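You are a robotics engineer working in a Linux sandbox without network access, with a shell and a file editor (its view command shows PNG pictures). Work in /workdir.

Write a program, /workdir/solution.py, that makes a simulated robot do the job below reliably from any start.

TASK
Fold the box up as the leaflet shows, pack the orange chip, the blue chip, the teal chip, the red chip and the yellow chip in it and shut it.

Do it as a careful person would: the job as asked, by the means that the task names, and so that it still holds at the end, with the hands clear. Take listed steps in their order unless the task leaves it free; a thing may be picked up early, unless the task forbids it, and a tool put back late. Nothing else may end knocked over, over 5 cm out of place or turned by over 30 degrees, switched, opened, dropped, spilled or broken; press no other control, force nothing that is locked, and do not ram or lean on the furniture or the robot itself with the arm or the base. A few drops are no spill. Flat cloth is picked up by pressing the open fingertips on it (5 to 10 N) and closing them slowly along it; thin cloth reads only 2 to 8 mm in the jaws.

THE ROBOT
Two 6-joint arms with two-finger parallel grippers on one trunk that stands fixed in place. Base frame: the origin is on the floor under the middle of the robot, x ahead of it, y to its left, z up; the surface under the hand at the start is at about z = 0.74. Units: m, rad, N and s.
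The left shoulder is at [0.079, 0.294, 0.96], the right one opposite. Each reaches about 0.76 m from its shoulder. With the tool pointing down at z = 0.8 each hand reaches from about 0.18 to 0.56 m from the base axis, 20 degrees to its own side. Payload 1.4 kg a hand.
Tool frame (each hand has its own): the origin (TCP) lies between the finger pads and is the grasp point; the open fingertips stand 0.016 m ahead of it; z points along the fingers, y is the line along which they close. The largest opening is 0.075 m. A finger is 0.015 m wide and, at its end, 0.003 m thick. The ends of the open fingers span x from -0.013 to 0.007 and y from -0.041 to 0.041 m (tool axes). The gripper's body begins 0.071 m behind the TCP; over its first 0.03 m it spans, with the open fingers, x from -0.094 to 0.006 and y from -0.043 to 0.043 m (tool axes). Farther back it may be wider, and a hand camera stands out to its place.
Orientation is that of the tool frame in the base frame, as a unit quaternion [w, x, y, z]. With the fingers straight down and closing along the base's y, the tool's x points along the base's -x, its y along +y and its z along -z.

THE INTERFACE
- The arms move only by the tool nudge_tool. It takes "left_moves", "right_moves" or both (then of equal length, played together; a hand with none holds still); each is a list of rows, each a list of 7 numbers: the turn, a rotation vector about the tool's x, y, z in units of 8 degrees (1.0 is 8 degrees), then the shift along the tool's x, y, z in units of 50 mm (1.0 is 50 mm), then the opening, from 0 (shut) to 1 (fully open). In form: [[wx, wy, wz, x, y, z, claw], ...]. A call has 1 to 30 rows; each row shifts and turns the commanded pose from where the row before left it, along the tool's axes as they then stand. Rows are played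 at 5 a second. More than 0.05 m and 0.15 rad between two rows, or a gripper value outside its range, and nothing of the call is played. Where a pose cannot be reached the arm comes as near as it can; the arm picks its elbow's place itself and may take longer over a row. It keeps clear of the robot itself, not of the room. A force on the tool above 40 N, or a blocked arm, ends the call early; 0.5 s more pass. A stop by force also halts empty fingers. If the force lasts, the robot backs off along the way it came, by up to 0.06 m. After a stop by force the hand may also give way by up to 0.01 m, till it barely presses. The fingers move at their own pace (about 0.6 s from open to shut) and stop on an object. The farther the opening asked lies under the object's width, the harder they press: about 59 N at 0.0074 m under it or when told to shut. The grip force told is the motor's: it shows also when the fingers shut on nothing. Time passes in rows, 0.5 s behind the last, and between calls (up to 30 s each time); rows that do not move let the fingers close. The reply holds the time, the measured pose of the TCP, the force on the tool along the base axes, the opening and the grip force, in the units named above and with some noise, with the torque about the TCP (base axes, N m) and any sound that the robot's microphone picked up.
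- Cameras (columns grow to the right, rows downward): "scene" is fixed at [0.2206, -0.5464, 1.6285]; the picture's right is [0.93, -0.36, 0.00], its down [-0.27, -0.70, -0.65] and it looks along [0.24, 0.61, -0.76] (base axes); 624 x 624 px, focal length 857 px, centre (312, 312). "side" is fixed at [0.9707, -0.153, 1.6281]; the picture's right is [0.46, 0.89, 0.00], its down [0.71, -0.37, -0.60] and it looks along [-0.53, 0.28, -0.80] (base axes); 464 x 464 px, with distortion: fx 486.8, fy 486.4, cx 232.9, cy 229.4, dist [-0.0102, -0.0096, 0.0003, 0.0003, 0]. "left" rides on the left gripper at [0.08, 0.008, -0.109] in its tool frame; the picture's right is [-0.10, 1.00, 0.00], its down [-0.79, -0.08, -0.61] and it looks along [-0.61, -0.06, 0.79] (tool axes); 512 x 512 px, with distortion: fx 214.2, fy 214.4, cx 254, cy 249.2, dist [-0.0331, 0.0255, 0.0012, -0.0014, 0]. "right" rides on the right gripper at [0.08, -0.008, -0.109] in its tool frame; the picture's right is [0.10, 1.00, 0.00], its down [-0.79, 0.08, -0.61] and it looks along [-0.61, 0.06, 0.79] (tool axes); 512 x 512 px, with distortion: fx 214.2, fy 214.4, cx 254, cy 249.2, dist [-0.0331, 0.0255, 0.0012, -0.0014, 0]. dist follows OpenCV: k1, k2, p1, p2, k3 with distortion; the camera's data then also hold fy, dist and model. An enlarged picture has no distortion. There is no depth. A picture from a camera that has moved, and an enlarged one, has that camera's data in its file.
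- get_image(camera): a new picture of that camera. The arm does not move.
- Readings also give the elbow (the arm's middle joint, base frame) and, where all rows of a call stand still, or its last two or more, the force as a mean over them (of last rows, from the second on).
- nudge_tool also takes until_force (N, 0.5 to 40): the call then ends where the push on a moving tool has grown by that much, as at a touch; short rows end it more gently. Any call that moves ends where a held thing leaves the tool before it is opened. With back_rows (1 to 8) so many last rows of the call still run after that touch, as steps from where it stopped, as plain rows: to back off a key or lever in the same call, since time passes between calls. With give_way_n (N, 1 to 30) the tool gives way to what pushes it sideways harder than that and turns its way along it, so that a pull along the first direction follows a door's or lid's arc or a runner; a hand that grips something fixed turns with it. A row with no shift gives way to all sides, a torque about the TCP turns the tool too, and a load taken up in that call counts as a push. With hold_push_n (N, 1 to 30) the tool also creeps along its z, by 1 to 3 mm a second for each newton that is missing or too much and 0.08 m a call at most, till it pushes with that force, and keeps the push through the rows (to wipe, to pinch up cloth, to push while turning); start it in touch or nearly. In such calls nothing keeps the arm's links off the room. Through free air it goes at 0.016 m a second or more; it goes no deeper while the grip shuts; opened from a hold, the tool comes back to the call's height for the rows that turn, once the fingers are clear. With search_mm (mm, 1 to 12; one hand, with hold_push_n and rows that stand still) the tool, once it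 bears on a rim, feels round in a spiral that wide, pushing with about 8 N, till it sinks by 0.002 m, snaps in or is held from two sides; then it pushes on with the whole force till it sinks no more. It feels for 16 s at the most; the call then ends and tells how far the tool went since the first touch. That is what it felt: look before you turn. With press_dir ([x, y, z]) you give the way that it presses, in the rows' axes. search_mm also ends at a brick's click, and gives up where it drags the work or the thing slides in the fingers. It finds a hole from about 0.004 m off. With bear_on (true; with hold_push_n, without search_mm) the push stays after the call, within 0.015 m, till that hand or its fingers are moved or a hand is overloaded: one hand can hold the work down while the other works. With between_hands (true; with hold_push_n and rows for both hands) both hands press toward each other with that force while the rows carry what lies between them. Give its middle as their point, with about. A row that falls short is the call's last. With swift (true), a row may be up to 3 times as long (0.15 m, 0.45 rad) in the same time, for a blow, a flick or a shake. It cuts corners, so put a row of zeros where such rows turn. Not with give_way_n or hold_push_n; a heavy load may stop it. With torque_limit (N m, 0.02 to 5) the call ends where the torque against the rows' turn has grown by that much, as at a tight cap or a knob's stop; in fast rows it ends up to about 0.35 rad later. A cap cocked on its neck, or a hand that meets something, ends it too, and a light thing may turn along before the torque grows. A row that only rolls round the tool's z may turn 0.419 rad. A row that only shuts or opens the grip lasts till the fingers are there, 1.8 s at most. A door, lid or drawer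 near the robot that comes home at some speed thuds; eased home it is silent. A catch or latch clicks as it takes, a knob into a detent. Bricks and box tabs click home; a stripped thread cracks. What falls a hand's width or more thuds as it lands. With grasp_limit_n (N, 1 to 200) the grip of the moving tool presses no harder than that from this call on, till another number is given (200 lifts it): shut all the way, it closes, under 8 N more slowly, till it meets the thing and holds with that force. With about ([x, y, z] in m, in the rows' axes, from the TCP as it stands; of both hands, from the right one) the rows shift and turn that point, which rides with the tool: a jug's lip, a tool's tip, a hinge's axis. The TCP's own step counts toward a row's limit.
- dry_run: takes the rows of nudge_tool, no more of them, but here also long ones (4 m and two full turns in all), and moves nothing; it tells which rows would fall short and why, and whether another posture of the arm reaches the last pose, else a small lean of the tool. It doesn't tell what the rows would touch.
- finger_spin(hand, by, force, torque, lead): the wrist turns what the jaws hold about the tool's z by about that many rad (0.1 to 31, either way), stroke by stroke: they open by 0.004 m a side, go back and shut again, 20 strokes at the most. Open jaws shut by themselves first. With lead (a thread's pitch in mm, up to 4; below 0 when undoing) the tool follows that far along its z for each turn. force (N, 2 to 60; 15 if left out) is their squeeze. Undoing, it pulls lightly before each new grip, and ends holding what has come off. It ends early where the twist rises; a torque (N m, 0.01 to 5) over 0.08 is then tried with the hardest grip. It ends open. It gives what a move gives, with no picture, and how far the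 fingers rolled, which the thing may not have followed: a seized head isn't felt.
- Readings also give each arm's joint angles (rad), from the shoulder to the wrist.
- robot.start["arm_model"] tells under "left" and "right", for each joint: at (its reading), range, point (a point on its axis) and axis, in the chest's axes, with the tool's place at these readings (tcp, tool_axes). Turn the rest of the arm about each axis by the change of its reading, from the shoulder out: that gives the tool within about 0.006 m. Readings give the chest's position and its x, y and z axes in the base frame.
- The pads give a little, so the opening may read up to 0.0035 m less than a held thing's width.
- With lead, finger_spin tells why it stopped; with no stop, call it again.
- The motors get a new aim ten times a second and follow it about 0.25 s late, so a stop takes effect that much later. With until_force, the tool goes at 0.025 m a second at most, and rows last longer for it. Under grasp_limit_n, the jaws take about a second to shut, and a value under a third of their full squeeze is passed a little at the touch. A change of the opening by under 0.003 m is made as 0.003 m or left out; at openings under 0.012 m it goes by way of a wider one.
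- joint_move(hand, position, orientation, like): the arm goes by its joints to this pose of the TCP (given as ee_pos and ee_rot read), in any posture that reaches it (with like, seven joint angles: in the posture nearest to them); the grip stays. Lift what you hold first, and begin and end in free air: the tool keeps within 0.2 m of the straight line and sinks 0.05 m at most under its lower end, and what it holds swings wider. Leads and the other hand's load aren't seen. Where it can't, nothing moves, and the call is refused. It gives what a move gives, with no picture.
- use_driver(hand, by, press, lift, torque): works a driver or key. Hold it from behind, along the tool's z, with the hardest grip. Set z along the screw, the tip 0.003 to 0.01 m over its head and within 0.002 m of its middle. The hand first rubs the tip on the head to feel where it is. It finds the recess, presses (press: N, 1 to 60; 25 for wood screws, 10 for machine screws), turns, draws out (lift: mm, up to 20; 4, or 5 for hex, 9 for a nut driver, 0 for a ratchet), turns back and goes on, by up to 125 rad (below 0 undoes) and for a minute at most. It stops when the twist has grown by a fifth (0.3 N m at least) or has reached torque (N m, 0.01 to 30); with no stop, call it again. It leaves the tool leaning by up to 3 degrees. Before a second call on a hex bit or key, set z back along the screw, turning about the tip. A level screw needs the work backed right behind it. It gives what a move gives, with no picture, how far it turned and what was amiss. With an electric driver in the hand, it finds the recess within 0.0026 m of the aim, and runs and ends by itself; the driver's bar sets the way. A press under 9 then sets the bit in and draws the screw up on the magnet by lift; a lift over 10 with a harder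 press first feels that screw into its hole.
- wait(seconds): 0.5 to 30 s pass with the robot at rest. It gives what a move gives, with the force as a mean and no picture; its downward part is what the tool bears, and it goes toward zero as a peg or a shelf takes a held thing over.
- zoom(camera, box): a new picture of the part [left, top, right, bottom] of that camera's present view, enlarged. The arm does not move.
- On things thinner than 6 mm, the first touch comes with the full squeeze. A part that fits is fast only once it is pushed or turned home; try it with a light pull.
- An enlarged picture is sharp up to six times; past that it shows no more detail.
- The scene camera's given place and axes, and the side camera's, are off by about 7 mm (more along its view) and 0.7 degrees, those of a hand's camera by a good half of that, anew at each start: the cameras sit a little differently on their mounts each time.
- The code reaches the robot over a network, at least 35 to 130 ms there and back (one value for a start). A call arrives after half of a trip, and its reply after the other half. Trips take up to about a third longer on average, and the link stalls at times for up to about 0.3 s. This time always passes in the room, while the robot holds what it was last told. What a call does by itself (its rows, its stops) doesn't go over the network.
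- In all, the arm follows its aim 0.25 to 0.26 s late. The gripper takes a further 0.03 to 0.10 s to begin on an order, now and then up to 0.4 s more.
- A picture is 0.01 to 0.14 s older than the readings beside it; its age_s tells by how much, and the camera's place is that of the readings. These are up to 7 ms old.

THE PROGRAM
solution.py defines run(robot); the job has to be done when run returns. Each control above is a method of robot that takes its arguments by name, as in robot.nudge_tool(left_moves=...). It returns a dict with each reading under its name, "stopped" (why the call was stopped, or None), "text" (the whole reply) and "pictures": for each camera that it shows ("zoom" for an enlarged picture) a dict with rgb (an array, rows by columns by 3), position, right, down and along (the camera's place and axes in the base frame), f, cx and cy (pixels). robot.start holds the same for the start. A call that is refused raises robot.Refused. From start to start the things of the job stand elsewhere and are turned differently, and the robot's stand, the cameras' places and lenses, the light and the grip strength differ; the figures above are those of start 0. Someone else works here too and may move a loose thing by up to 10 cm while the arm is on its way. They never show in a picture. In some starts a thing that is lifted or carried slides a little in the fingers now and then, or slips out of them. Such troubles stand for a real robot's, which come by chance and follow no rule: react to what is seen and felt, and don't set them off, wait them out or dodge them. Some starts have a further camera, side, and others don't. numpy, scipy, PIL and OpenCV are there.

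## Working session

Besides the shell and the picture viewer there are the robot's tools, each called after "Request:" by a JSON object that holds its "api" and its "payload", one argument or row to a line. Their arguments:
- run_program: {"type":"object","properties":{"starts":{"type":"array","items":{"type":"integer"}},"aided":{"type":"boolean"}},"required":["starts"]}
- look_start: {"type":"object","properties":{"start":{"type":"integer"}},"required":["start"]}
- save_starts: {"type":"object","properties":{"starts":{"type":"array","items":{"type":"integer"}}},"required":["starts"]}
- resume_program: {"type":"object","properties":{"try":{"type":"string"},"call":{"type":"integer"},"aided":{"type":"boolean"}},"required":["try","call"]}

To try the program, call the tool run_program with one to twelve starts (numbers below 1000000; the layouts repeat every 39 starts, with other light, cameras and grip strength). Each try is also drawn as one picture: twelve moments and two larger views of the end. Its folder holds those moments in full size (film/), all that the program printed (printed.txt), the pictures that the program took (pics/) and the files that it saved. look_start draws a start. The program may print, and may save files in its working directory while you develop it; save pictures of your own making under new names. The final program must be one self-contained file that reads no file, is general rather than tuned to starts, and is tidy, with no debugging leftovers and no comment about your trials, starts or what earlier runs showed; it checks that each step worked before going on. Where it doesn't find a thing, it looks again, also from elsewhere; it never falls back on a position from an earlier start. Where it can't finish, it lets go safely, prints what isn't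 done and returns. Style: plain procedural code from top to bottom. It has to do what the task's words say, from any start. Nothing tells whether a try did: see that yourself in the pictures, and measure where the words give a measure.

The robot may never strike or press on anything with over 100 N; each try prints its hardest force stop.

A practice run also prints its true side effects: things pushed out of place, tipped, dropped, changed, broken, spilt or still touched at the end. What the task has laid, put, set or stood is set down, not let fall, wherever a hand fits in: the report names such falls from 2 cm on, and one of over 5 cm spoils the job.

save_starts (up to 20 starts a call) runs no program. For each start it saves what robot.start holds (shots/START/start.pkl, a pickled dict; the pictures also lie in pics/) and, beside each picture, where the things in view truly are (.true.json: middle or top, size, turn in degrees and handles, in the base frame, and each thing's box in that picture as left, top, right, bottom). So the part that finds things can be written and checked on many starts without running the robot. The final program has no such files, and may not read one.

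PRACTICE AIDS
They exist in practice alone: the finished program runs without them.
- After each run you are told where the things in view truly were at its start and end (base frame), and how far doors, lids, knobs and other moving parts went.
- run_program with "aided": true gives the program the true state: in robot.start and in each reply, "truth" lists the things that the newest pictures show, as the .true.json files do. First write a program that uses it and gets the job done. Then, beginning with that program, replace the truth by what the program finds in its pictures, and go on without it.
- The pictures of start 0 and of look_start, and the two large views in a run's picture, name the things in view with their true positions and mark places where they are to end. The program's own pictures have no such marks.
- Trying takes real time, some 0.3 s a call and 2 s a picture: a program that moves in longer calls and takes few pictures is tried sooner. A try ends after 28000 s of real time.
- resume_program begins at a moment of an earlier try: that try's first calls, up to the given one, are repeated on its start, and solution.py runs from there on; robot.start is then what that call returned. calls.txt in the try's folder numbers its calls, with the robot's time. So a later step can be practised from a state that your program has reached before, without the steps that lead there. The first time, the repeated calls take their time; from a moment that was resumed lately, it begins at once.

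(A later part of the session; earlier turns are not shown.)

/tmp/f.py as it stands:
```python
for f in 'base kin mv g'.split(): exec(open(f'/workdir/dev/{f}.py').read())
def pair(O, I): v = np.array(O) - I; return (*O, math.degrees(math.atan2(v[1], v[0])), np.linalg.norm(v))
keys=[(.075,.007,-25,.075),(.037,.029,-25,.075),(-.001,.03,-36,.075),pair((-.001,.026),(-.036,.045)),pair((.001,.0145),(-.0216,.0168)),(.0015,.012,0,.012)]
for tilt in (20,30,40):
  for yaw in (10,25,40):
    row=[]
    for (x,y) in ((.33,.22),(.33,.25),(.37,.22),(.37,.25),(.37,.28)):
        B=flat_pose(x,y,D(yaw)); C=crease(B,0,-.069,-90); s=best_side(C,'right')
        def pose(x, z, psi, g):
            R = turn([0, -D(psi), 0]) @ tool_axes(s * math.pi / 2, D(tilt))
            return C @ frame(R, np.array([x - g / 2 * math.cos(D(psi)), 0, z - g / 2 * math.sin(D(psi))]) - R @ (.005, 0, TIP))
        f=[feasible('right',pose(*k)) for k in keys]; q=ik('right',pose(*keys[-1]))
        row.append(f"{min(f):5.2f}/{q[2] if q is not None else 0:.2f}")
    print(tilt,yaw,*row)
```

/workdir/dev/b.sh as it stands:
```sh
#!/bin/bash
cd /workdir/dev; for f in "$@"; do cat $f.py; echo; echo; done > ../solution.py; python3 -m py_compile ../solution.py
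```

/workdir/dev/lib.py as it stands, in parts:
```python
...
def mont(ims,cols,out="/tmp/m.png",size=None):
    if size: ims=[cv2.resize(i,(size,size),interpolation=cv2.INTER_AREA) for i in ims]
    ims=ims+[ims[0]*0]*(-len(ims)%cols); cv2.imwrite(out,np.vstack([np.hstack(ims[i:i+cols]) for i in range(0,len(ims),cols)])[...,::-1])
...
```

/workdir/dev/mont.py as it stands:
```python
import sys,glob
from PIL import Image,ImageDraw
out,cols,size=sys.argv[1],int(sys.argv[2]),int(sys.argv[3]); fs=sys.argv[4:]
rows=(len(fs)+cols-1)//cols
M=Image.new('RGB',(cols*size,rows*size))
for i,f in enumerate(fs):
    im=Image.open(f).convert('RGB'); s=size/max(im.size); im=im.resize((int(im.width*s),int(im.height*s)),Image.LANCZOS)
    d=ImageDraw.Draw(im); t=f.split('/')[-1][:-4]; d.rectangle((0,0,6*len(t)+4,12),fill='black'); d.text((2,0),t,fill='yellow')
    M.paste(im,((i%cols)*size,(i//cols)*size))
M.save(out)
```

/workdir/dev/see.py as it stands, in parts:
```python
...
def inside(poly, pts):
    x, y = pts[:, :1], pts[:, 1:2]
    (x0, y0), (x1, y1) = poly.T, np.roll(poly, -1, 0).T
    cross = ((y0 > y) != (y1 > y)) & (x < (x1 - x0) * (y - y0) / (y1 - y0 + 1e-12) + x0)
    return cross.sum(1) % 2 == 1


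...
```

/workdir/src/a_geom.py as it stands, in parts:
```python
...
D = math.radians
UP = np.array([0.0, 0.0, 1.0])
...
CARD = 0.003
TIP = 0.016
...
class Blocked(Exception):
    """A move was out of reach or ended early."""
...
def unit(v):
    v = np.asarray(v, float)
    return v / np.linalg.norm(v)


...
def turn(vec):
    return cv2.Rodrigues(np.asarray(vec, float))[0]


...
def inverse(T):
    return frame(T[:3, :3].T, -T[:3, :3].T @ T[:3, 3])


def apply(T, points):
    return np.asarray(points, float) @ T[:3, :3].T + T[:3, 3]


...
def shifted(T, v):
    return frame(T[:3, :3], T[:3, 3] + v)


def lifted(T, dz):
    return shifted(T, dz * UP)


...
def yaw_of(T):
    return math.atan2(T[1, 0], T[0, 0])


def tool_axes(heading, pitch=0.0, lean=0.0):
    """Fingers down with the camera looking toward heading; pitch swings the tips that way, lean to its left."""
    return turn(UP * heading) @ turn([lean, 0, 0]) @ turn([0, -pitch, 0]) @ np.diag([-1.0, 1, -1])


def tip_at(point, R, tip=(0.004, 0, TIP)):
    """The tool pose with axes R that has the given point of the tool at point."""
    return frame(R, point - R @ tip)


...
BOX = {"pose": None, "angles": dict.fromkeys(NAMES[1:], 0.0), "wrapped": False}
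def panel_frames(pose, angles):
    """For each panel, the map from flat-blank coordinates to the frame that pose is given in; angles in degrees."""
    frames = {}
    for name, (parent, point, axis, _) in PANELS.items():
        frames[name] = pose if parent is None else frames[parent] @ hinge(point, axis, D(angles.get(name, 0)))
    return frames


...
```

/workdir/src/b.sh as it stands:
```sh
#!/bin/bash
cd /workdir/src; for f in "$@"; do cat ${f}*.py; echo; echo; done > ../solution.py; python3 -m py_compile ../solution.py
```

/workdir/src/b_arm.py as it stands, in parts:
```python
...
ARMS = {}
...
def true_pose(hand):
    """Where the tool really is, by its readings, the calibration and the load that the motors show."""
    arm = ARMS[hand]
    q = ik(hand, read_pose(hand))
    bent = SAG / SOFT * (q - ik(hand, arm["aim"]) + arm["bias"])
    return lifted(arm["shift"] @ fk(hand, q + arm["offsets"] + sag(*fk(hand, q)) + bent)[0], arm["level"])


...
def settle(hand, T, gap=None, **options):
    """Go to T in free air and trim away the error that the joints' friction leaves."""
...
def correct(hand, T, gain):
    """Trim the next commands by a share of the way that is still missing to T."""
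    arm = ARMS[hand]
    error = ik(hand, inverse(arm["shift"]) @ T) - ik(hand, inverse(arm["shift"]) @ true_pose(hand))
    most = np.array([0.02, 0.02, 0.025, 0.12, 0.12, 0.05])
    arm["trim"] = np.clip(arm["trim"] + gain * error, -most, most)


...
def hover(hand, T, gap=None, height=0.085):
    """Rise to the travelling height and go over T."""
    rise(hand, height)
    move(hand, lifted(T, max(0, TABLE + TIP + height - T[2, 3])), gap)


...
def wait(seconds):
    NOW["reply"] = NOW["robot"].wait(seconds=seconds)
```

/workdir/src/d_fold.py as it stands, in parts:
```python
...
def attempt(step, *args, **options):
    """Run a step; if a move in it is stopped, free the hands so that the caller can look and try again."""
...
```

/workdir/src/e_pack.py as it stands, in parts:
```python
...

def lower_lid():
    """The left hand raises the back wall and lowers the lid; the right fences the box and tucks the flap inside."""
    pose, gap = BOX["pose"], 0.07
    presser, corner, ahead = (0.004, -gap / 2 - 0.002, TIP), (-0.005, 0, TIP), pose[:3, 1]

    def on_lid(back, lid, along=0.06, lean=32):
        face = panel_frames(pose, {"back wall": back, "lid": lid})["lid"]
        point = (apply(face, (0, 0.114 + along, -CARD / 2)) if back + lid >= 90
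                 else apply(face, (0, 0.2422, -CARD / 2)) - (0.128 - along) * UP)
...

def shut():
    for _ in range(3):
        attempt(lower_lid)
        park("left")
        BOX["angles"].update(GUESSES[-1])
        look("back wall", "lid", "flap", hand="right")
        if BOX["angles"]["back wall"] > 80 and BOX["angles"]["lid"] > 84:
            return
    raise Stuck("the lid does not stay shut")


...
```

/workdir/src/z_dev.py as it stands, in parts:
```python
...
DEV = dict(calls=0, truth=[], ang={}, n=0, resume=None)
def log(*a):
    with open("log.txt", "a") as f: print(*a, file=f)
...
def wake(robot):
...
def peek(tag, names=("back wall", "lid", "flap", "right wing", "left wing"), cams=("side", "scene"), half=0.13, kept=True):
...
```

View /tmp/m.png

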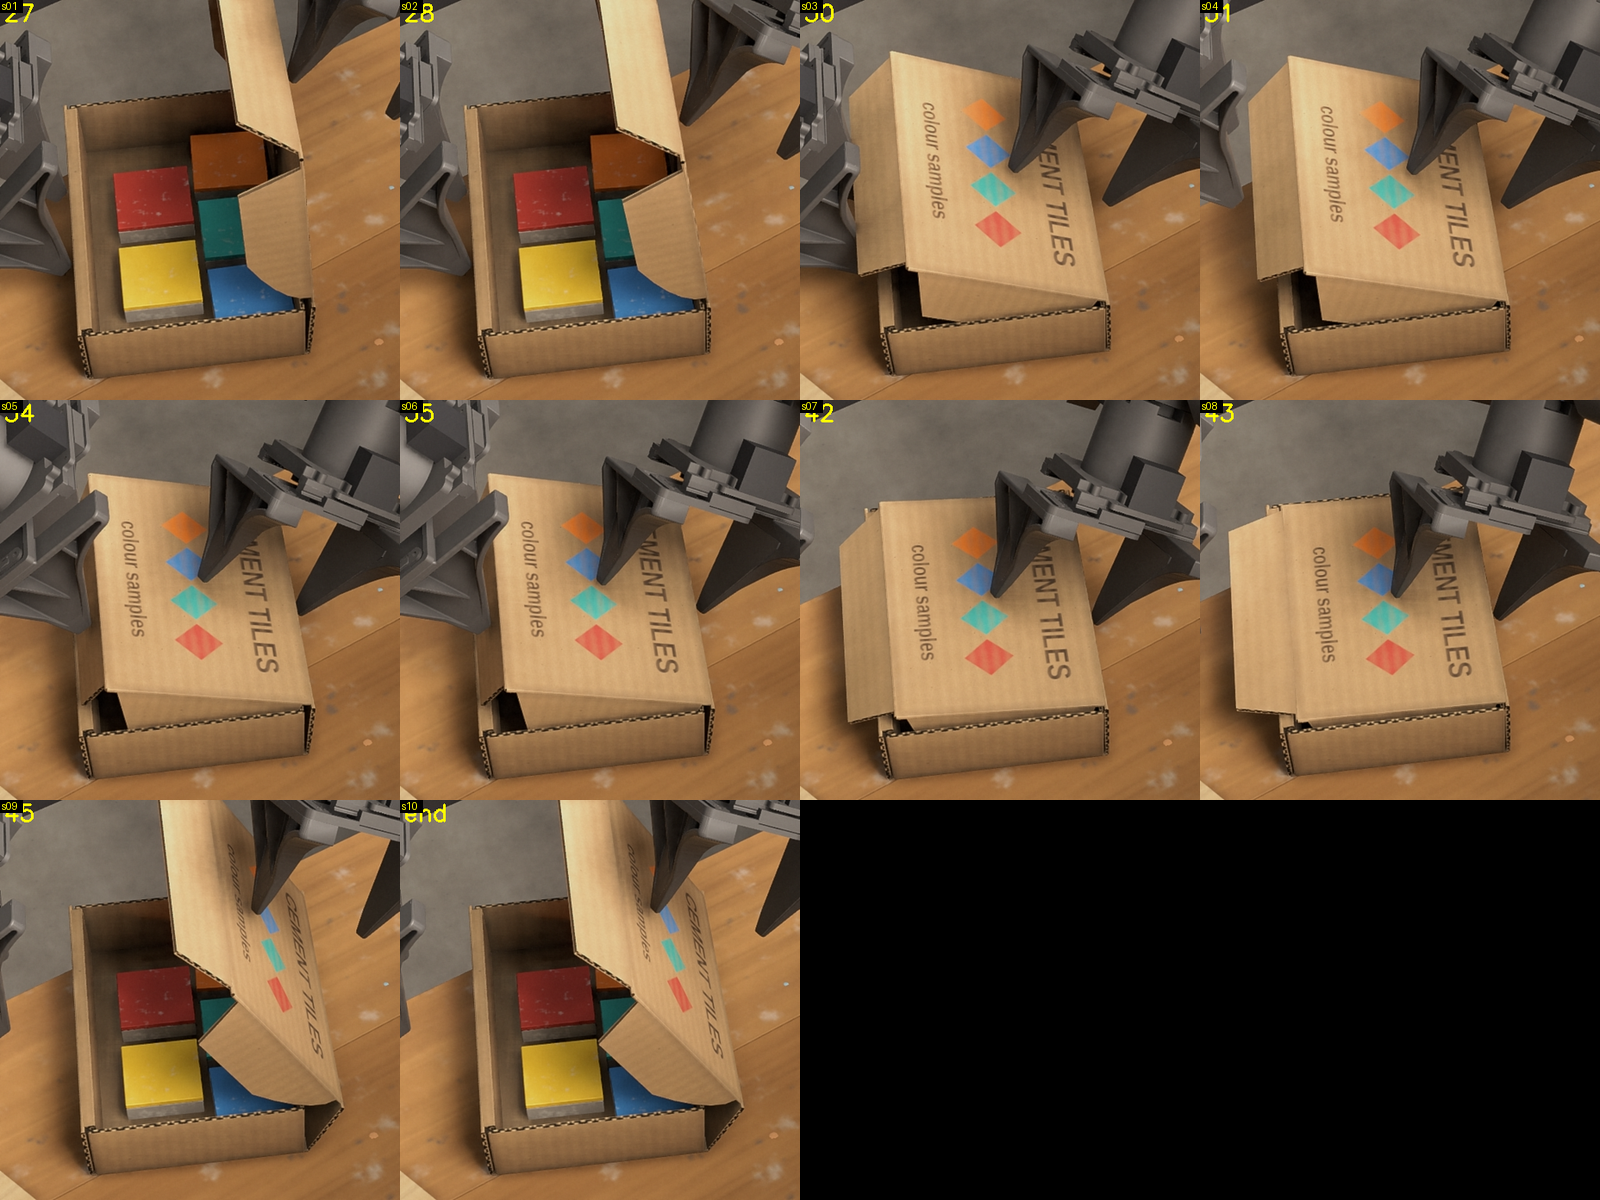

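```bash
cd /workdir/src
python3 - <<'E'
s=open('e_pack.py').read()
a=s.index("def lower_lid():"); b=s.index("def shut():")
new='''PRESSER, BRACE, PUSHER = (0.004, -0.037, TIP), (0.005, 0.035, TIP), (-0.003, 0, TIP)


def on_lid(back, lid, along=0.066, lean=None):
    """The left hand with one fingertip on the lid, along from its crease; on a low lid the other one braces the back wall."""
    face = panel_frames(BOX["pose"], {"back wall": back, "lid": lid})["lid"]
    point = (apply(face, (0, 0.114 + along, -CARD / 2)) if back + lid >= 90
             else apply(face, (0, 0.2422, -CARD / 2)) - (0.128 - along) * UP)
    lean = lean or np.interp(lid, (50, 66, 78, 90), (32, 37, 30, 26))
    return tip_at(point, tool_axes(yaw_of(BOX["pose"]), D(28), -D(lean)), PRESSER)


def in_front(y, z):
    """The right hand as a flat pusher, with the edge of its shut fingers along the front wall."""
    return BOX["pose"] @ tip_at(np.array([0, y, z]), tool_axes(math.pi / 2, D(52)) @ turn(UP * math.pi / 2), PUSHER)


def in_box_frame(hand, point):
    return apply(inverse(BOX["pose"]) @ true_pose(hand), point)


def lower_lid():
    """The right hand keeps the box from sliding while the left raises the back wall and brings the lid most of the way down."""
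    hover("right", in_front(-0.095, 0.022), 0, 0.062)
    settle("right", in_front(-0.085, 0.022))
    move("right", in_front(-0.072, 0.022))
    # A lid that is bent already is pushed next to its crease, or its wings would come down on the ears.
    back, lid = BOX["angles"]["back wall"], BOX["angles"]["lid"]
    back, lid, along, lean = (back + lid, 0, 0.1, 32) if lid < 15 else (back, min(lid, 56), 0.006, 12)
    behind = shifted(on_lid(back, lid, along, lean), BOX["pose"][:3, 1] * 0.018)
    move("left", lifted(behind, 0.04), 0.07)
    settle("left", behind)
    move("left", [on_lid(a, lid, along, lean) for a in np.linspace(back, 90, 8)])
    move("left", [on_lid(90, lid + 4 * t, along + (0.066 - along) * t, lean + (32 - lean) * t) for t in (0.3, 0.6, 1, 1)])
    move("left", [on_lid(90, a) for a in (10, 18, 26, 34, 42, 50, 56, 62, 66, 66) if a > lid + 4])


def tuck_flap():
    """The right hand bends the flap in past the front wall and goes down with it as the left presses on the lid."""
    def braced(y, z):
        return in_front(y + in_box_frame("left", BRACE)[1] - 0.0705, z)

    def on_flap(lid, flap):
        _, y, z = apply(panel_frames(np.eye(4), {"back wall": 90, "lid": lid, "flap": flap})["flap"], (0, 0.2672, -CARD / 2))
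        return y - 0.002, max(z - 0.002, 0.052)

    def push(*places):
        move("right", [braced(*place) for place in (*places, places[-1])], load=(-5 * BOX["pose"][:3, 1], PUSHER), step=0.006)
        correct("right", braced(*places[-1]), 0.6)

    def press(lid, force):
        move("left", [on_lid(90, lid)] * 3, load=(force * UP, PRESSER))

    flap = BOX["angles"]["flap"]
    move("right", [in_front(-0.105, 0.035), in_front(-0.105, 0.085)])
    settle("right", braced(*on_flap(66, flap - 25)))
    push(*[on_flap(66, a) for a in np.linspace(flap, 105, 4)])
    push(on_flap(66, 115))
    for lid in (69, 72, 75):
        press(lid, 5)
        push(on_flap(lid, 113))
    # A flap whose edge has caught on the wall's top is swept off it.
    for y in (-0.056, -0.052, -0.048):
        push((y, 0.052))
        press(80, 5)
        ARMS["right"]["trim"] = ARMS["right"]["bias"]
        move("right", [braced(-0.067, 0.053)] * 2)
        press(86, 8)
        if in_box_frame("left", PRESSER)[2] < 0.058:
            break
    else:
        raise Blocked("the flap does not go in")
    move("right", [in_front(-0.085, 0.06), in_front(-0.11, 0.08)])
    press(90, 10)
    wait(20)
    move("left", [shifted(on_lid(90, 90), z * (UP + BOX["pose"][:3, 1] / 2)) for z in (0, 0.005, 0.01, 0.02, 0.03, 0.05, 0.08)])
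    return True


def close_lid():
    lower_lid()
    tuck_flap()


'''
s=s[:a]+new+s[b:]
s=s.replace("attempt(lower_lid)","attempt(close_lid)")
open('e_pack.py','w').write(s)
E
cat > x1.py <<'E'
_move = move
def move(hand, *a, **k):
    try: return _move(hand, *a, **k)
    finally:
        f = sys._getframe(1)
        if f.f_code.co_name in ("lower_lid", "tuck_flap", "push", "press") and DEV.get("peek", 1):
            g = f if f.f_code.co_name in ("lower_lid", "tuck_flap") else f.f_back
            n = g.f_lineno - g.f_code.co_firstlineno
            if g.f_code.co_name == "tuck_flap" or n > DEV.get("from", 12):
                peek(g.f_code.co_name[0] + str(n), names=("back wall", "lid", "flap"), cams=("side",))
                G = inverse(DEV["pose"]) @ DEV["gauge"]
                log("          presser", *[(1000 * apply(G @ true_pose(h), p))[1:].round(1) for h, p in (("left", PRESSER), ("left", BRACE), ("right", PUSHER))])
def run(robot):
    wake(robot); DEV["step"] = DEV["resume"]
    attempt(close_lid); wait(5); peek("end")
E
./b.sh a_ b_ c_ d_ e_ z_ x1
```

```text
(no output)
```

Request:
{"api": "resume_program", "payload": {
  "try": "099_start50",
  "call": 883,
  "aided": true
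}}

```text
start 50: the program ran to its end; ended at 1782 s after 33 calls; force stops 1, the hardest at 45 N; side effects: sample box flap is still touched; picture: runs/101_start50/film.png
truly, at the start (base frame, m): box middle [0.516, 0.326, 0.741], turned -19.0 degrees; orange chip middle [0.418, 0.0, 0.757], turned -73.0 degrees; box inside top [0.517, 0.328, 0.743], turned -19.0 degrees; blue chip middle [0.483, -0.076, 0.757], turned -78.0 degrees; teal chip middle [0.503, 0.022, 0.757], turned -76.0 degrees; red chip middle [0.568, -0.055, 0.757], turned -72.0 degrees; yellow chip middle [0.589, 0.043, 0.757], turned -79.0 degrees; box left front ear middle [0.373, 0.277, 0.741], turned to -0.0 degrees (shut 90.0, open 0.0); box left side middle [0.404, 0.366, 0.741], turned to 0.0 degrees (shut 90.0, open 0.0); box front wall middle [0.486, 0.24, 0.741], turned to -0.0 degrees (shut 90.0, open 0.0); box wall top middle [0.477, 0.215, 0.741], turned to -0.0 degrees (shut 90.0, open 0.0); box inner wall middle [0.469, 0.191, 0.741], turned to 0.0 degrees (shut 90.0, open 0.0); box left back ear middle [0.434, 0.452, 0.741], turned to 0.0 degrees (shut 90.0, open 0.0); box back wall middle [0.547, 0.413, 0.741], turned to -0.0 degrees (shut 90.0, open 0.0); box left lid wing middle [0.474, 0.533, 0.741], turned to 0.0 degrees (shut 90.0, open 0.0); box right front ear middle [0.597, 0.198, 0.741], turned to -0.0 degrees (shut 90.0, open 0.0)
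truly, at the end (base frame, m): box middle [0.377, 0.205, 0.741], turned -29.0 degrees; orange chip middle [0.342, 0.265, 0.751], turned -32.0 degrees; box inside top [0.378, 0.206, 0.743], turned -29.0 degrees; blue chip middle [0.447, 0.209, 0.751], turned -27.0 degrees; teal chip middle [0.395, 0.236, 0.751], turned -29.0 degrees; red chip middle [0.339, 0.205, 0.751], turned -29.0 degrees; yellow chip middle [0.397, 0.172, 0.751], turned -29.0 degrees; box lid flap middle [0.347, 0.151, 0.825], turned to 60.7 degrees (shut 90.0, open 0.0); box lid middle [0.383, 0.215, 0.811], turned to 69.6 degrees (shut 90.0, open 0.0); box wall top middle [0.345, 0.147, 0.787], turned to 89.5 degrees (shut 90.0, open 0.0); box back wall middle [0.411, 0.266, 0.764], turned to 87.7 degrees (shut 90.0, open 0.0); box front wall middle [0.343, 0.144, 0.764], turned to 89.3 degrees (shut 90.0, open 0.0); box inner wall middle [0.347, 0.15, 0.764], turned to 89.6 degrees (shut 90.0, open 0.0); box left back ear middle [0.347, 0.297, 0.764], turned to 89.4 degrees (shut 90.0, open 0.0); box left lid wing middle [0.298, 0.252, 0.797], turned to 88.7 degrees (shut 90.0, open 0.0); box left front ear middle [0.285, 0.181, 0.764], turned to 89.6 degrees (shut 90.0, open 0.0)
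truly, parts that move: box left front ear turns from 90 (shut) to 0 (open) degrees: -0 at the start, -0 to 89.6 on the way, 89.6 at the end; box left side turns from 90 (shut) to 0 (open) degrees: 0 at the start, 0 to 89 on the way, 89 at the end; box front wall turns from 90 (shut) to 0 (open) degrees: -0 at the start, -0 to 89.4 on the way, 89.3 at the end; box wall top turns from 90 (shut) to 0 (open) degrees: -0 at the start, -0 to 89.5 on the way, 89.5 at the end; box inner wall turns from 90 (shut) to 0 (open) degrees: 0 at the start, 0 to 94.4 on the way, 89.6 at the end; box left back ear turns from 90 (shut) to 0 (open) degrees: 0 at the start, 0 to 90.1 on the way, 89.4 at the end; box back wall turns from 90 (shut) to 0 (open) degrees: -0 at the start, -0 to 90.5 on the way, 87.7 at the end; box left lid wing turns from 90 (shut) to 0 (open) degrees: 0 at the start, 0 to 88.7 on the way, 88.7 at the end
```

```bash
cd /workdir/runs/101_start50; cat log.txt | sed -e 's/ l \[[^]]*\]/ L/; s/ r \[[^]]*\]/ R/' | paste - - | cut -c1-220; python3 ../../dev/mont.py /tmp/m.png 5 330 s*.png
```

```text
resume dt 0.09999999999990905	   l13 bw=90.5 ll=68.7 ff=60.0 box [370. 193.] -26  L [-1.  2. -0.] R [-0.  5. -3.]
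          presser [11.7 70.4] [69.9 28. ] [-69.9  24.1]	   t17 bw=90.5 ll=68.6 ff=60.0 box [370. 193.] -26  L [-1.  2. -1.] R [-1. 14. -8.]
          presser [11.6 70.4] [69.8 28. ] [-97.3  91.1]	   t19 bw=85.0 ll=75.8 ff=75.6 box [370. 194.] -26  L [-1.  3. -1.] R [ 1. -5.  3.]
          presser [13.2 69.1] [71.7 27.1] [-52.6  78.7]	   t20 bw=85.3 ll=78.2 ff=81.3 box [372. 199.] -28  L [-0.  4. -2.] R [ 1. -8.  4.]
          presser [12.2 66.3] [71.8 25.9] [-54.7  71.3]	   t22 bw=85.4 ll=78.2 ff=81.2 box [372. 199.] -28  L [-2.  4.  6.] R [ 1. -7.  3.]
          presser [10.3 65.9] [70.6 26.6] [-54.5  71.2]	   t23 bw=85.3 ll=78.5 ff=81.0 box [374. 202.] -28  L [-3.  6.  8.] R [  3. -21.  14.]
          presser [10.3 65.8] [71.2 27.5] [-54.7  70.1]	   t22 bw=85.3 ll=78.5 ff=80.7 box [374. 202.] -28  L [-6.  8. 12.] R [  3. -21.  13.]
          presser [ 9.3 65.5] [71.  28.4] [-54.4  70.1]	   t23 bw=85.6 ll=78.2 ff=80.7 box [377. 205.] -29  L [ 1. -1. -2.] R [-1.  5. -3.]
          presser [ 9.6 65.2] [71.8 29. ] [-54.8  70.9]	   BLOCKED close_lid row 2 (right):  45 N  [1475, 1454]
   sync 910 right was off [-1.  -0.2 -0.4 -1.1  1.2  1.3] 	   sync 913 left was off [0.  0.2 0.1 2.3 1.3 3.3] 
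   end bw=87.7 ll=69.6 ff=60.7 rw=86.7? lw=88.7 box [377. 205.] -29  L [ 1. -1. -2.] R [-1.  5. -4.]	
```

View /tmp/m.png

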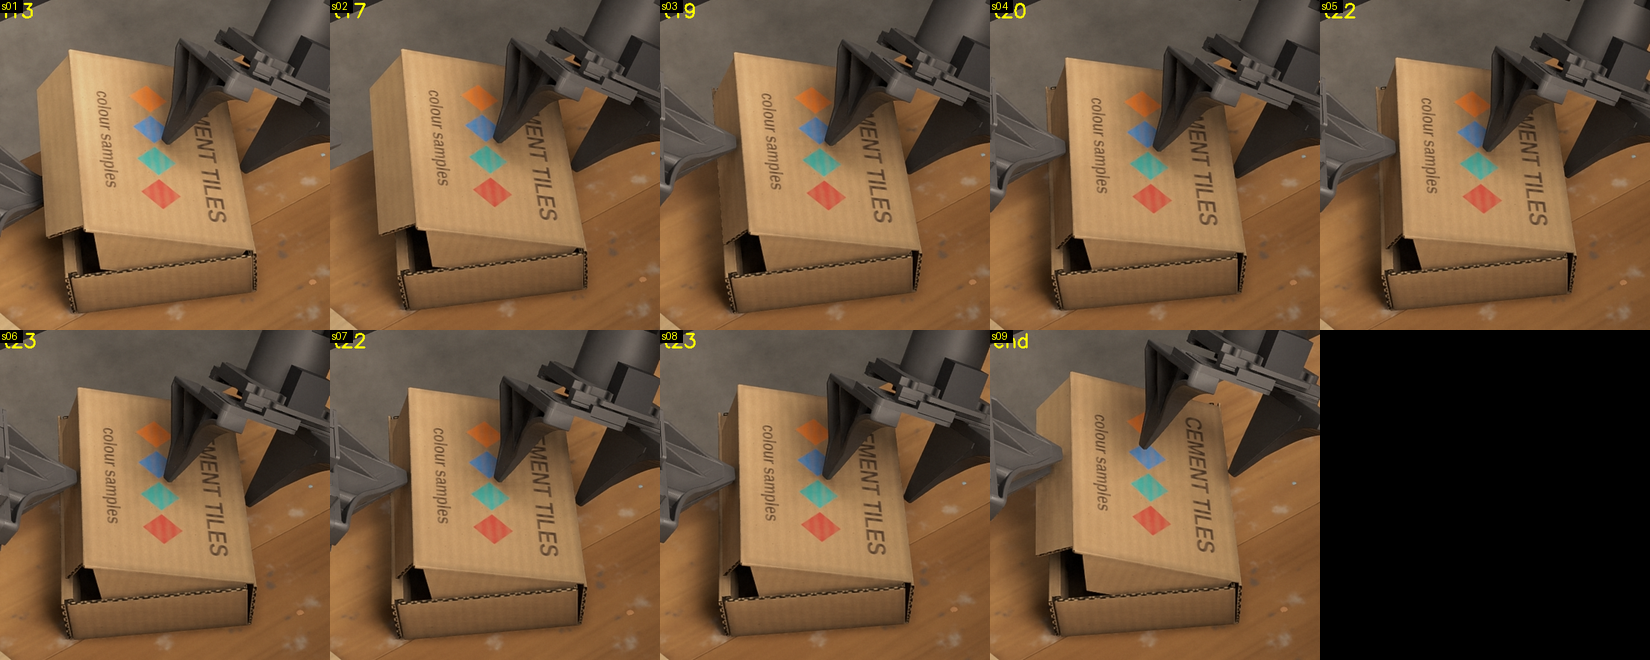

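```bash
cd /workdir/src; python3 - <<'E'
s=open('e_pack.py').read()
a=s.index("def tuck_flap():"); b=s.index("def close_lid():")
new='''def tuck_flap():
    """The right hand bends the flap in past the front wall and so draws the lid down; the left presses it home."""
    def braced(y, z):
        return in_front(y + in_box_frame("left", BRACE)[1] - 0.0705, z)

    def press(lid, force):
        move("left", [on_lid(90, lid)] * 3, load=(force * UP, PRESSER))

    _, y, z = in_box_frame("left", PRESSER)
    angles = {"back wall": 90, "lid": math.degrees(math.atan2(0.069 - y, z - 0.0465)), "flap": BOX["angles"]["flap"]}
    touch = apply(panel_frames(np.eye(4), angles)["flap"], (0, 0.267, -CARD / 2))[1:] - 0.002
    way = unit((-0.055, 0.054) - touch)
    move("right", [in_front(-0.105, 0.03), in_front(-0.105, 0.095), braced(*touch - 0.03 * way)])
    settle("right", braced(*touch - 0.012 * way))
    # Should the flap's edge catch on the wall's top, a deeper push sweeps it off.
    for y in (-0.054, -0.05, -0.046):
        move("right", [braced(y, 0.054)] * 2, step=0.005)
        move("right", [braced(y, 0.054)] * 2)
        press(80, 5)
        move("right", [braced(-0.067, 0.054)] * 2)
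        press(86, 8)
        if in_box_frame("left", PRESSER)[2] < 0.058:
            break
        press(71, 0)
    else:
        raise Blocked("the flap does not go in")
    move("right", [in_front(-0.085, 0.06), in_front(-0.11, 0.08)])
    press(90, 10)
    wait(20)
    move("left", [shifted(on_lid(90, 90), z * (UP + BOX["pose"][:3, 1] / 2)) for z in (0, 0.005, 0.01, 0.02, 0.03, 0.05, 0.08)])


'''
s=s[:a]+new+s[b:]
open('e_pack.py','w').write(s)
E
sed -i 's/("lower_lid", "tuck_flap", "push", "press") and/("lower_lid", "tuck_flap", "push", "press", "settle") and/' x1.py
./b.sh a_ b_ c_ d_ e_ z_ x1; cat > ../dev/p.sh <<'E'
#!/bin/bash
cd /workdir/runs/$(ls /workdir/runs | tail -1); python3 - <<'P'
import re
t=open("log.txt").read().replace("\n          presser"," |")
t=re.sub(r" ([lr]) \[[^]]*\]",r" \1",t); print(re.sub(r" +"," ",t))
P
python3 ../../dev/mont.py /tmp/m.png ${1:-5} ${2:-300} s[0-9]*.png
E
chmod +x ../dev/p.sh
```

```text
(no output)
```

Request:
{"api": "resume_program", "payload": {
  "try": "099_start50",
  "call": 883,
  "aided": true
}}

```text
start 50: the program ran to its end; ended at 1798 s after 56 calls; force stops 0; side effects: sample box lid is still touched; picture: runs/102_start50/film.png
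truly, at the start (base frame, m): box middle [0.516, 0.326, 0.741], turned -19.0 degrees; orange chip middle [0.418, 0.0, 0.757], turned -73.0 degrees; box inside top [0.517, 0.328, 0.743], turned -19.0 degrees; blue chip middle [0.483, -0.076, 0.757], turned -78.0 degrees; teal chip middle [0.503, 0.022, 0.757], turned -76.0 degrees; red chip middle [0.568, -0.055, 0.757], turned -72.0 degrees; yellow chip middle [0.589, 0.043, 0.757], turned -79.0 degrees; box left front ear middle [0.373, 0.277, 0.741], turned to -0.0 degrees (shut 90.0, open 0.0); box left side middle [0.404, 0.366, 0.741], turned to 0.0 degrees (shut 90.0, open 0.0); box front wall middle [0.486, 0.24, 0.741], turned to -0.0 degrees (shut 90.0, open 0.0); box wall top middle [0.477, 0.215, 0.741], turned to -0.0 degrees (shut 90.0, open 0.0); box inner wall middle [0.469, 0.191, 0.741], turned to 0.0 degrees (shut 90.0, open 0.0); box left back ear middle [0.434, 0.452, 0.741], turned to 0.0 degrees (shut 90.0, open 0.0); box back wall middle [0.547, 0.413, 0.741], turned to -0.0 degrees (shut 90.0, open 0.0); box left lid wing middle [0.474, 0.533, 0.741], turned to 0.0 degrees (shut 90.0, open 0.0); box right front ear middle [0.597, 0.198, 0.741], turned to -0.0 degrees (shut 90.0, open 0.0)
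truly, at the end (base frame, m): box middle [0.361, 0.166, 0.741], turned -27.0 degrees; orange chip middle [0.324, 0.226, 0.751], turned -29.0 degrees; box inside top [0.362, 0.168, 0.743], turned -27.0 degrees; blue chip middle [0.43, 0.173, 0.751], turned -25.0 degrees; teal chip middle [0.378, 0.199, 0.751], turned -27.0 degrees; red chip middle [0.323, 0.165, 0.751], turned -27.0 degrees; yellow chip middle [0.382, 0.135, 0.751], turned -27.0 degrees; box lid middle [0.379, 0.202, 0.835], turned to 52.9 degrees (shut 90.0, open 0.0); box wall top middle [0.331, 0.108, 0.787], turned to 89.3 degrees (shut 90.0, open 0.0); box lid flap middle [0.353, 0.151, 0.886], turned to 48.3 degrees (shut 90.0, open 0.0); box back wall middle [0.395, 0.233, 0.763], turned to 75.7 degrees (shut 90.0, open 0.0); box inner wall middle [0.333, 0.111, 0.765], turned to 89.8 degrees (shut 90.0, open 0.0); box front wall middle [0.329, 0.105, 0.764], turned to 89.3 degrees (shut 90.0, open 0.0); box left back ear middle [0.328, 0.258, 0.764], turned to 88.4 degrees (shut 90.0, open 0.0); box left front ear middle [0.27, 0.139, 0.764], turned to 89.6 degrees (shut 90.0, open 0.0); box left lid wing middle [0.29, 0.231, 0.827], turned to 88.6 degrees (shut 90.0, open 0.0)
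truly, parts that move: box left front ear turns from 90 (shut) to 0 (open) degrees: -0 at the start, -0 to 89.6 on the way, 89.6 at the end; box left side turns from 90 (shut) to 0 (open) degrees: 0 at the start, 0 to 89 on the way, 89 at the end; box front wall turns from 90 (shut) to 0 (open) degrees: -0 at the start, -0 to 90.6 on the way, 89.3 at the end; box wall top turns from 90 (shut) to 0 (open) degrees: -0 at the start, -0 to 89.3 on the way, 89.3 at the end; box inner wall turns from 90 (shut) to 0 (open) degrees: 0 at the start, 0 to 94.4 on the way, 89.8 at the end; box left back ear turns from 90 (shut) to 0 (open) degrees: 0 at the start, 0 to 92.6 on the way, 88.4 at the end; box back wall turns from 90 (shut) to 0 (open) degrees: -0 at the start, -0 to 90.8 on the way, 75.7 at the end; box left lid wing turns from 90 (shut) to 0 (open) degrees: 0 at the start, 0 to 88.7 on the way, 88.6 at the end
```

```bash
/workdir/dev/p.sh 5 260
```

```text
resume dt 0.09999999999990905
 l13 bw=90.5 ll=68.0 ff=60.0 box [370. 193.] -26 l [-1. 2. -0.] r [0. 0. 0.] | [11.4 70.7] [69.6 28.3] [-70.8 25.6]
 t12 bw=90.5 ll=68.0 ff=60.0 box [370. 193.] -26 l [-0. 2. -1.] r [-1. 10. -5.] | [11.5 70.6] [69.6 28.1] [-84. 117.5]
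 t13 bw=90.5 ll=68.0 ff=60.0 box [370. 193.] -26 l [-0. 1. -1.] r [-0. 1. -0.] | [11.5 70.7] [69.5 28. ] [-81.2 95.2]
 t16 bw=87.8 ll=71.6 ff=93.1 box [370. 193.] -26 l [-0. 2. -2.] r [ 0. -1. -0.] | [12.5 70.2] [70.7 27.8] [-59.5 48.6]
 t17 bw=87.8 ll=71.5 ff=94.9 box [370. 193.] -26 l [-0. 2. -2.] r [ 0. 0. -1.] | [12.6 70.2] [70.8 27.8] [-57.8 48.5]
 t18 bw=90.8 ll=70.0 ff=98.4 box [371. 190.] -26 l [-8. 7. 20.] r [ 0. 0. -2.] | [ 6.1 67.6] [67.7 30.2] [-58.6 44.2]
 t19 bw=88.6 ll=72.4 ff=93.3 box [366. 179.] -27 l [-2. -0. 12.] r [ -0. 12. -10.] | [10.4 68.4] [70.9 29.3] [-58.9 46.2]
 t20 bw=90.6 ll=70.3 ff=95.7 box [366. 179.] -27 l [-6. 2. 22.] r [-0. 11. -9.] | [ 6.8 68.5] [67.2 29.2] [-59.4 45.9]
 t23 bw=84.8 ll=74.3 ff=77.3 box [366. 179.] -27 l [ 3. -2. -1.] r [-0. 9. -8.] | [19.1 69.8] [78.2 28.8] [-59. 47.7]
 t16 bw=84.4 ll=72.3 ff=95.4 box [366. 179.] -27 l [ 2. -1. -0.] r [ 1. -2. -1.] | [18.4 71.3] [77.2 29.6] [-48.6 46.3]
 t17 bw=84.4 ll=72.3 ff=95.5 box [366. 179.] -27 l [ 2. -1. -0.] r [ 1. 1. -2.] | [18.4 71.4] [77.2 29.8] [-48.4 46.6]
 t18 bw=90.6 ll=68.6 ff=97.4 box [366. 179.] -27 l [-2. 0. 11.] r [ 1. -0. -3.] | [11.3 69.5] [71.4 29.8] [-53.2 40.4]
 t19 bw=84.8 ll=74.9 ff=77.0 box [362. 172.] -27 l [-0. -2. 10.] r [ -1. 12. -11.] | [16.5 68.7] [76.6 29.2] [-59.3 46.1]
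 t20 bw=88.9 ll=70.3 ff=82.1 box [362. 171.] -27 l [-4. -0. 20.] r [ -1. 12. -10.] | [12.6 69.1] [72.5 29.2] [-58.9 45.8]
 t23 bw=84.2 ll=71.1 ff=60.8 box [362. 171.] -27 l [ 2. -1. -1.] r [-1. 8. -6.] | [28.5 69.9] [87.6 28.8] [-56.6 51.1]
 t16 bw=83.4 ll=68.3 ff=96.7 box [363. 171.] -27 l [1. 0. 1.] r [ 0. -1. -1.] | [27.8 72.4] [86.4 30.6] [-36.3 44.8]
 t17 bw=83.4 ll=68.3 ff=96.9 box [363. 171.] -27 l [1. 0. 1.] r [-0. 2. -3.] | [27.9 72.5] [86.5 30.7] [-35.8 45. ]
 t18 bw=90.6 ll=65.1 ff=98.1 box [363. 171.] -27 l [-2. 1. 12.] r [ 0. -0. -4.] | [20.3 69.8] [80.5 30.4] [-43.9 35.2]
 t19 bw=84.6 ll=73.6 ff=62.3 box [361. 168.] -27 l [-1. -1. 10.] r [ -1. 11. -11.] | [24.4 67.6] [85.2 29. ] [-56.7 43.9]
 t20 bw=84.8 ll=73.6 ff=62.1 box [361. 167.] -27 l [-6. 2. 22.] r [ -1. 11. -10.] | [21.5 66.1] [82.4 27.8] [-56.4 43.5]
 t23 bw=83.8 ll=69.6 ff=60.8 box [361. 167.] -27 l [ 2. -1. -2.] r [-1. 8. -7.] | [33.2 68.7] [92.5 27.8] [-52.9 49.8]
 BLOCKED close_lid the flap does not go in [1465, 1456]
 end bw=75.7 ll=52.9 ff=48.3 rw=86.7? lw=88.6 box [361. 166.] -27 l [ 4. -1. -6.] r [-0. 8. -7.]
```

```bash
cd /workdir/src; python3 - <<'E'
s=open('e_pack.py').read()
a=s.index("def tuck_flap():"); b=s.index("def close_lid():")
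new='''def tuck_flap():
    """The right hand bends the flap in past the front wall and goes down with it as the left presses on the lid."""
    def push(lid, flap, deeper=0.0):
        _, y, z = apply(panel_frames(np.eye(4), {"back wall": 90, "lid": lid, "flap": flap})["flap"], (0, 0.2642, -CARD / 2))
        y += in_box_frame("left", BRACE)[1] - 0.0705
        T = in_front(y - 0.002 + deeper, max(z - 0.002, 0.055))
        move("right", [T] * 2, step=0.008)
        correct("right", T, 0.7)

    def press(lid, force):
        move("left", [on_lid(90, lid)] * 2, load=(force * UP, PRESSER))

    ARMS["right"]["trim"] = ARMS["right"]["bias"]
    move("right", [in_front(-0.105, 0.03), in_front(-0.11, 0.085)])
    for lid in (68, 70):
        press(lid, 1)
        correct("left", on_lid(90, lid), 0.7)
    for flap in (BOX["angles"]["flap"] - 25, BOX["angles"]["flap"] - 15, BOX["angles"]["flap"], 75, 85, 95):
        push(70, flap)
    # Should the flap's edge catch on the wall's top, a deeper push sweeps it off.
    for deeper in (0, 0.003, 0.006):
        for flap in (105, 113):
            push(70 if deeper == 0 else 74, flap, deeper)
        for lid in (73, 76):
            press(lid, 4)
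            push(lid, 113, deeper)
        press(82, 7)
        if in_box_frame("left", PRESSER)[2] < 0.0615:
            break
        press(71, 0)
    else:
        raise Blocked("the flap does not go in")
    ARMS["right"]["trim"] = ARMS["right"]["bias"]
    move("right", [in_front(-0.08, 0.07), in_front(-0.11, 0.09)])
    move("left", [on_lid(90, lid) for lid in (85, 88, 90, 90)], load=(10 * UP, PRESSER))
    wait(20)
    ARMS["left"]["trim"] = ARMS["left"]["bias"]
    move("left", [shifted(on_lid(90, 90), z * (UP + BOX["pose"][:3, 1] / 2)) for z in (0, 0.005, 0.01, 0.02, 0.03, 0.05, 0.08)])


'''
s=s[:a]+new+s[b:]
open('e_pack.py','w').write(s)
E
./b.sh a_ b_ c_ d_ e_ z_ x1
```

```text
(no output)
```

Request:
{"api": "resume_program", "payload": {
  "try": "099_start50",
  "call": 883,
  "aided": true
}}

```text
start 50: the program ran to its end; ended at 1788 s after 48 calls; force stops 1, the hardest at 44 N; side effects: sample box flap is still touched; picture: runs/103_start50/film.png
truly, at the start (base frame, m): box middle [0.516, 0.326, 0.741], turned -19.0 degrees; orange chip middle [0.418, 0.0, 0.757], turned -73.0 degrees; box inside top [0.517, 0.328, 0.743], turned -19.0 degrees; blue chip middle [0.483, -0.076, 0.757], turned -78.0 degrees; teal chip middle [0.503, 0.022, 0.757], turned -76.0 degrees; red chip middle [0.568, -0.055, 0.757], turned -72.0 degrees; yellow chip middle [0.589, 0.043, 0.757], turned -79.0 degrees; box left front ear middle [0.373, 0.277, 0.741], turned to -0.0 degrees (shut 90.0, open 0.0); box left side middle [0.404, 0.366, 0.741], turned to 0.0 degrees (shut 90.0, open 0.0); box front wall middle [0.486, 0.24, 0.741], turned to -0.0 degrees (shut 90.0, open 0.0); box wall top middle [0.477, 0.215, 0.741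], turned to -0.0 degrees (shut 90.0, open 0.0); box inner wall middle [0.469, 0.191, 0.741], turned to 0.0 degrees (shut 90.0, open 0.0); box left back ear middle [0.434, 0.452, 0.741], turned to 0.0 degrees (shut 90.0, open 0.0); box back wall middle [0.547, 0.413, 0.741], turned to -0.0 degrees (shut 90.0, open 0.0); box left lid wing middle [0.474, 0.533, 0.741], turned to 0.0 degrees (shut 90.0, open 0.0); box right front ear middle [0.597, 0.198, 0.741], turned to -0.0 degrees (shut 90.0, open 0.0)
truly, at the end (base frame, m): box middle [0.376, 0.198, 0.741], turned -28.0 degrees; orange chip middle [0.34, 0.258, 0.751], turned -30.0 degrees; box inside top [0.377, 0.2, 0.743], turned -28.0 degrees; blue chip middle [0.445, 0.204, 0.751], turned -26.0 degrees; teal chip middle [0.393, 0.23, 0.751], turned -28.0 degrees; red chip middle [0.338, 0.198, 0.751], turned -28.0 degrees; yellow chip middle [0.397, 0.166, 0.751], turned -28.0 degrees; box lid flap middle [0.348, 0.146, 0.83], turned to 60.6 degrees (shut 90.0, open 0.0); box lid middle [0.382, 0.21, 0.813], turned to 68.3 degrees (shut 90.0, open 0.0); box wall top middle [0.345, 0.14, 0.787], turned to 88.2 degrees (shut 90.0, open 0.0); box back wall middle [0.409, 0.26, 0.764], turned to 86.8 degrees (shut 90.0, open 0.0); box front wall middle [0.343, 0.137, 0.764], turned to 89.3 degrees (shut 90.0, open 0.0); box inner wall middle [0.347, 0.143, 0.765], turned to 90.9 degrees (shut 90.0, open 0.0); box left back ear middle [0.344, 0.29, 0.764], turned to 89.3 degrees (shut 90.0, open 0.0); box left lid wing middle [0.296, 0.245, 0.799], turned to 88.6 degrees (shut 90.0, open 0.0); box left front ear middle [0.285, 0.172, 0.764], turned to 89.6 degrees (shut 90.0, open 0.0)
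truly, parts that move: box left front ear turns from 90 (shut) to 0 (open) degrees: -0 at the start, -0 to 89.6 on the way, 89.6 at the end; box left side turns from 90 (shut) to 0 (open) degrees: 0 at the start, 0 to 89 on the way, 89 at the end; box front wall turns from 90 (shut) to 0 (open) degrees: -0 at the start, -0 to 90.6 on the way, 89.3 at the end; box wall top turns from 90 (shut) to 0 (open) degrees: -0 at the start, -0 to 88.2 on the way, 88.2 at the end; box inner wall turns from 90 (shut) to 0 (open) degrees: 0 at the start, 0 to 94.4 on the way, 90.9 at the end; box left back ear turns from 90 (shut) to 0 (open) degrees: 0 at the start, 0 to 90 on the way, 89.3 at the end; box back wall turns from 90 (shut) to 0 (open) degrees: -0 at the start, -0 to 90.5 on the way, 86.8 at the end; box left lid wing turns from 90 (shut) to 0 (open) degrees: 0 at the start, 0 to 88.7 on the way, 88.6 at the end
```

```bash
/workdir/dev/p.sh 5 260
```

```text
resume dt 0.09999999999990905
 l13 bw=90.5 ll=67.6 ff=60.1 box [370. 193.] -26 l [-1. 2. 0.] r [ 1. 3. -3.] | [11.6 71.6] [69.7 29.1] [-70.5 23.8]
 t13 bw=90.5 ll=67.6 ff=60.1 box [370. 193.] -26 l [-1. 2. 0.] r [ -2. 19. -11.] | [11.3 71.6] [69.4 29. ] [-100. 91.]
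 t15 bw=90.5 ll=69.4 ff=60.1 box [370. 193.] -26 l [-1. 2. -0.] r [ -2. 15. -10.] | [10.6 70.3] [68.8 28. ] [-104.1 86.5]
 t15 bw=90.5 ll=72.4 ff=60.1 box [370. 191.] -26 l [ 1. 1. -3.] r [ -2. 15. -10.] | [10.5 67.2] [69.8 26.4] [-102.5 86.5]
 t18 bw=90.5 ll=72.4 ff=60.1 box [370. 191.] -26 l [ 1. 1. -3.] r [0. 1. 1.] | [10.3 67.2] [69.6 26.4] [-72.4 93. ]
 t18 bw=90.5 ll=72.4 ff=60.1 box [370. 191.] -26 l [ 1. 1. -3.] r [-1. 3. -1.] | [10.3 67.2] [69.6 26.4] [-74.2 85.8]
 t18 bw=90.5 ll=72.4 ff=60.1 box [369. 191.] -26 l [ 1. 1. -3.] r [-1. -0. 1.] | [10.7 67.2] [70. 26.4] [-76.5 76.9]
 t18 bw=90.5 ll=72.5 ff=62.7 box [369. 191.] -26 l [ 1. 1. -3.] r [-0. 4. -3.] | [10.7 67. ] [70.1 26.3] [-70. 64.6]
 t18 bw=90.5 ll=72.5 ff=68.7 box [369. 191.] -26 l [ 1. 1. -3.] r [ 0. 2. -3.] | [10.7 67. ] [70.1 26.3] [-68.4 62.5]
 t18 bw=89.9 ll=73.3 ff=75.8 box [369. 191.] -26 l [ 1. 1. -3.] r [ 1. -2. 0.] | [11.1 66.9] [70.5 26.2] [-63.2 65.1]
 t22 bw=85.5 ll=78.7 ff=76.8 box [370. 191.] -26 l [ 1. 1. -4.] r [ 1. -1. -1.] | [11.8 65.9] [71.5 25.6] [-59.9 61.5]
 t22 bw=85.4 ll=78.5 ff=79.0 box [371. 193.] -26 l [ 1. 3. -2.] r [ 2. -6. 2.] | [11.5 65.9] [71.5 26. ] [-59.8 60.9]
 t24 bw=85.5 ll=78.5 ff=79.0 box [371. 193.] -26 l [-2. 4. 5.] r [ 2. -6. 1.] | [10.7 65.8] [71.7 27.5] [-59.7 60.9]
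 t25 bw=85.4 ll=78.6 ff=79.2 box [372. 195.] -27 l [-2. 5. 7.] r [ 3. -17. 9.] | [10.7 65.3] [72.2 27.8] [-59.8 59.9]
 t24 bw=85.4 ll=78.5 ff=79.4 box [372. 195.] -27 l [-5. 8. 11.] r [ 3. -16. 9.] | [10. 65.3] [72.2 28.9] [-59.4 60. ]
 t25 bw=85.9 ll=78.1 ff=79.5 box [376. 198.] -28 l [ 2. -1. -3.] r [-1. 7. -5.] | [10.2 65.2] [72.7 29.8] [-59.1 61.7]
 BLOCKED close_lid row 2 (right): 44 N [1473, 1456]
 sync 925 right was off [-1.2 -0.1 -0.3 -0.5 3.5 0.9] 
 sync 928 left was off [0. 0. 0.3 2.4 0.8 4.3] 
 end bw=86.8 ll=68.3 ff=60.6 rw=86.7? lw=88.6 box [376. 198.] -28 l [ 0. -1. -1.] r [-1. 8. -5.]
```

```bash
cd /workdir/src; python3 - <<'E'
s=open('e_pack.py').read()
a=s.index("def tuck_flap():"); b=s.index("def close_lid():")
new='''def tuck_flap(deeper):
    """The right hand bends the flap in while the lid is still high, then both hands go down. Tells whether the flap is inside."""
    def push(lid, flap):
        _, y, z = apply(panel_frames(np.eye(4), {"back wall": 90, "lid": lid, "flap": flap})["flap"], (0, 0.2652, -CARD / 2))
        T = in_front(y + in_box_frame("left", BRACE)[1] - 0.0715 + deeper * (flap > 90), max(z - 0.002, 0.055))
        move("right", [T] * 2, step=0.008)
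        correct("right", T, 0.7)

    def press(lid, force):
        move("left", [on_lid(90, lid)] * 2, load=(force * UP, PRESSER))

    move("right", in_front(-0.105, in_box_frame("right", PUSHER)[2]))
    press(64, 1)
    move("right", in_front(-0.105, 0.1))
    for flap in (*(BOX["angles"]["flap"] - short for short in (25, 15, 0)), 75, 90, 102, 112, 118):
        push(64, flap)
    for lid in (67, 70, 73, 76):
        press(lid, 4)
        push(lid, 118)
    press(82, 7)
    ARMS["right"]["trim"] = ARMS["right"]["bias"]
    return in_box_frame("left", PRESSER)[2] < 0.06


'''
s=s[:a]+new+s[b:]
a=s.index("def close_lid():"); b=s.index("def shut():")
s=s[:a]+'''def close_lid():
    lower_lid()
    for deeper in (0, 0.003, 0.005):
        if tuck_flap(deeper):
            break
        move("left", [on_lid(90, 66)] * 2)
    else:
        raise Blocked("the flap does not go in")
    move("right", [in_front(-0.08, 0.07), in_front(-0.11, 0.09)])
    move("left", [on_lid(90, lid) for lid in (85, 88, 90, 90)], load=(10 * UP, PRESSER))
    wait(20)
    move("left", [shifted(on_lid(90, 90), z * (UP + BOX["pose"][:3, 1] / 2)) for z in (0, 0.005, 0.01, 0.02, 0.03, 0.05, 0.08)])


'''+s[b:]
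s=s.replace("PRESSER, BRACE, PUSHER = (0.004, -0.037, TIP), (0.005, 0.035, TIP)","PRESSER, BRACE, PUSHER = (0.006, -0.035, TIP), (0.006, 0.035, TIP)")
s=s.replace("(50, 66, 78, 90), (32, 37, 30, 26))","(50, 64, 78, 90), (32, 35, 26, 22))")
s=s.replace("(10, 18, 26, 34, 42, 50, 56, 62, 66, 66)","(10, 18, 26, 34, 42, 50, 56, 61, 64, 64)")
open('e_pack.py','w').write(s)
E
./b.sh a_ b_ c_ d_ e_ z_ x1
```

```text
(no output)
```

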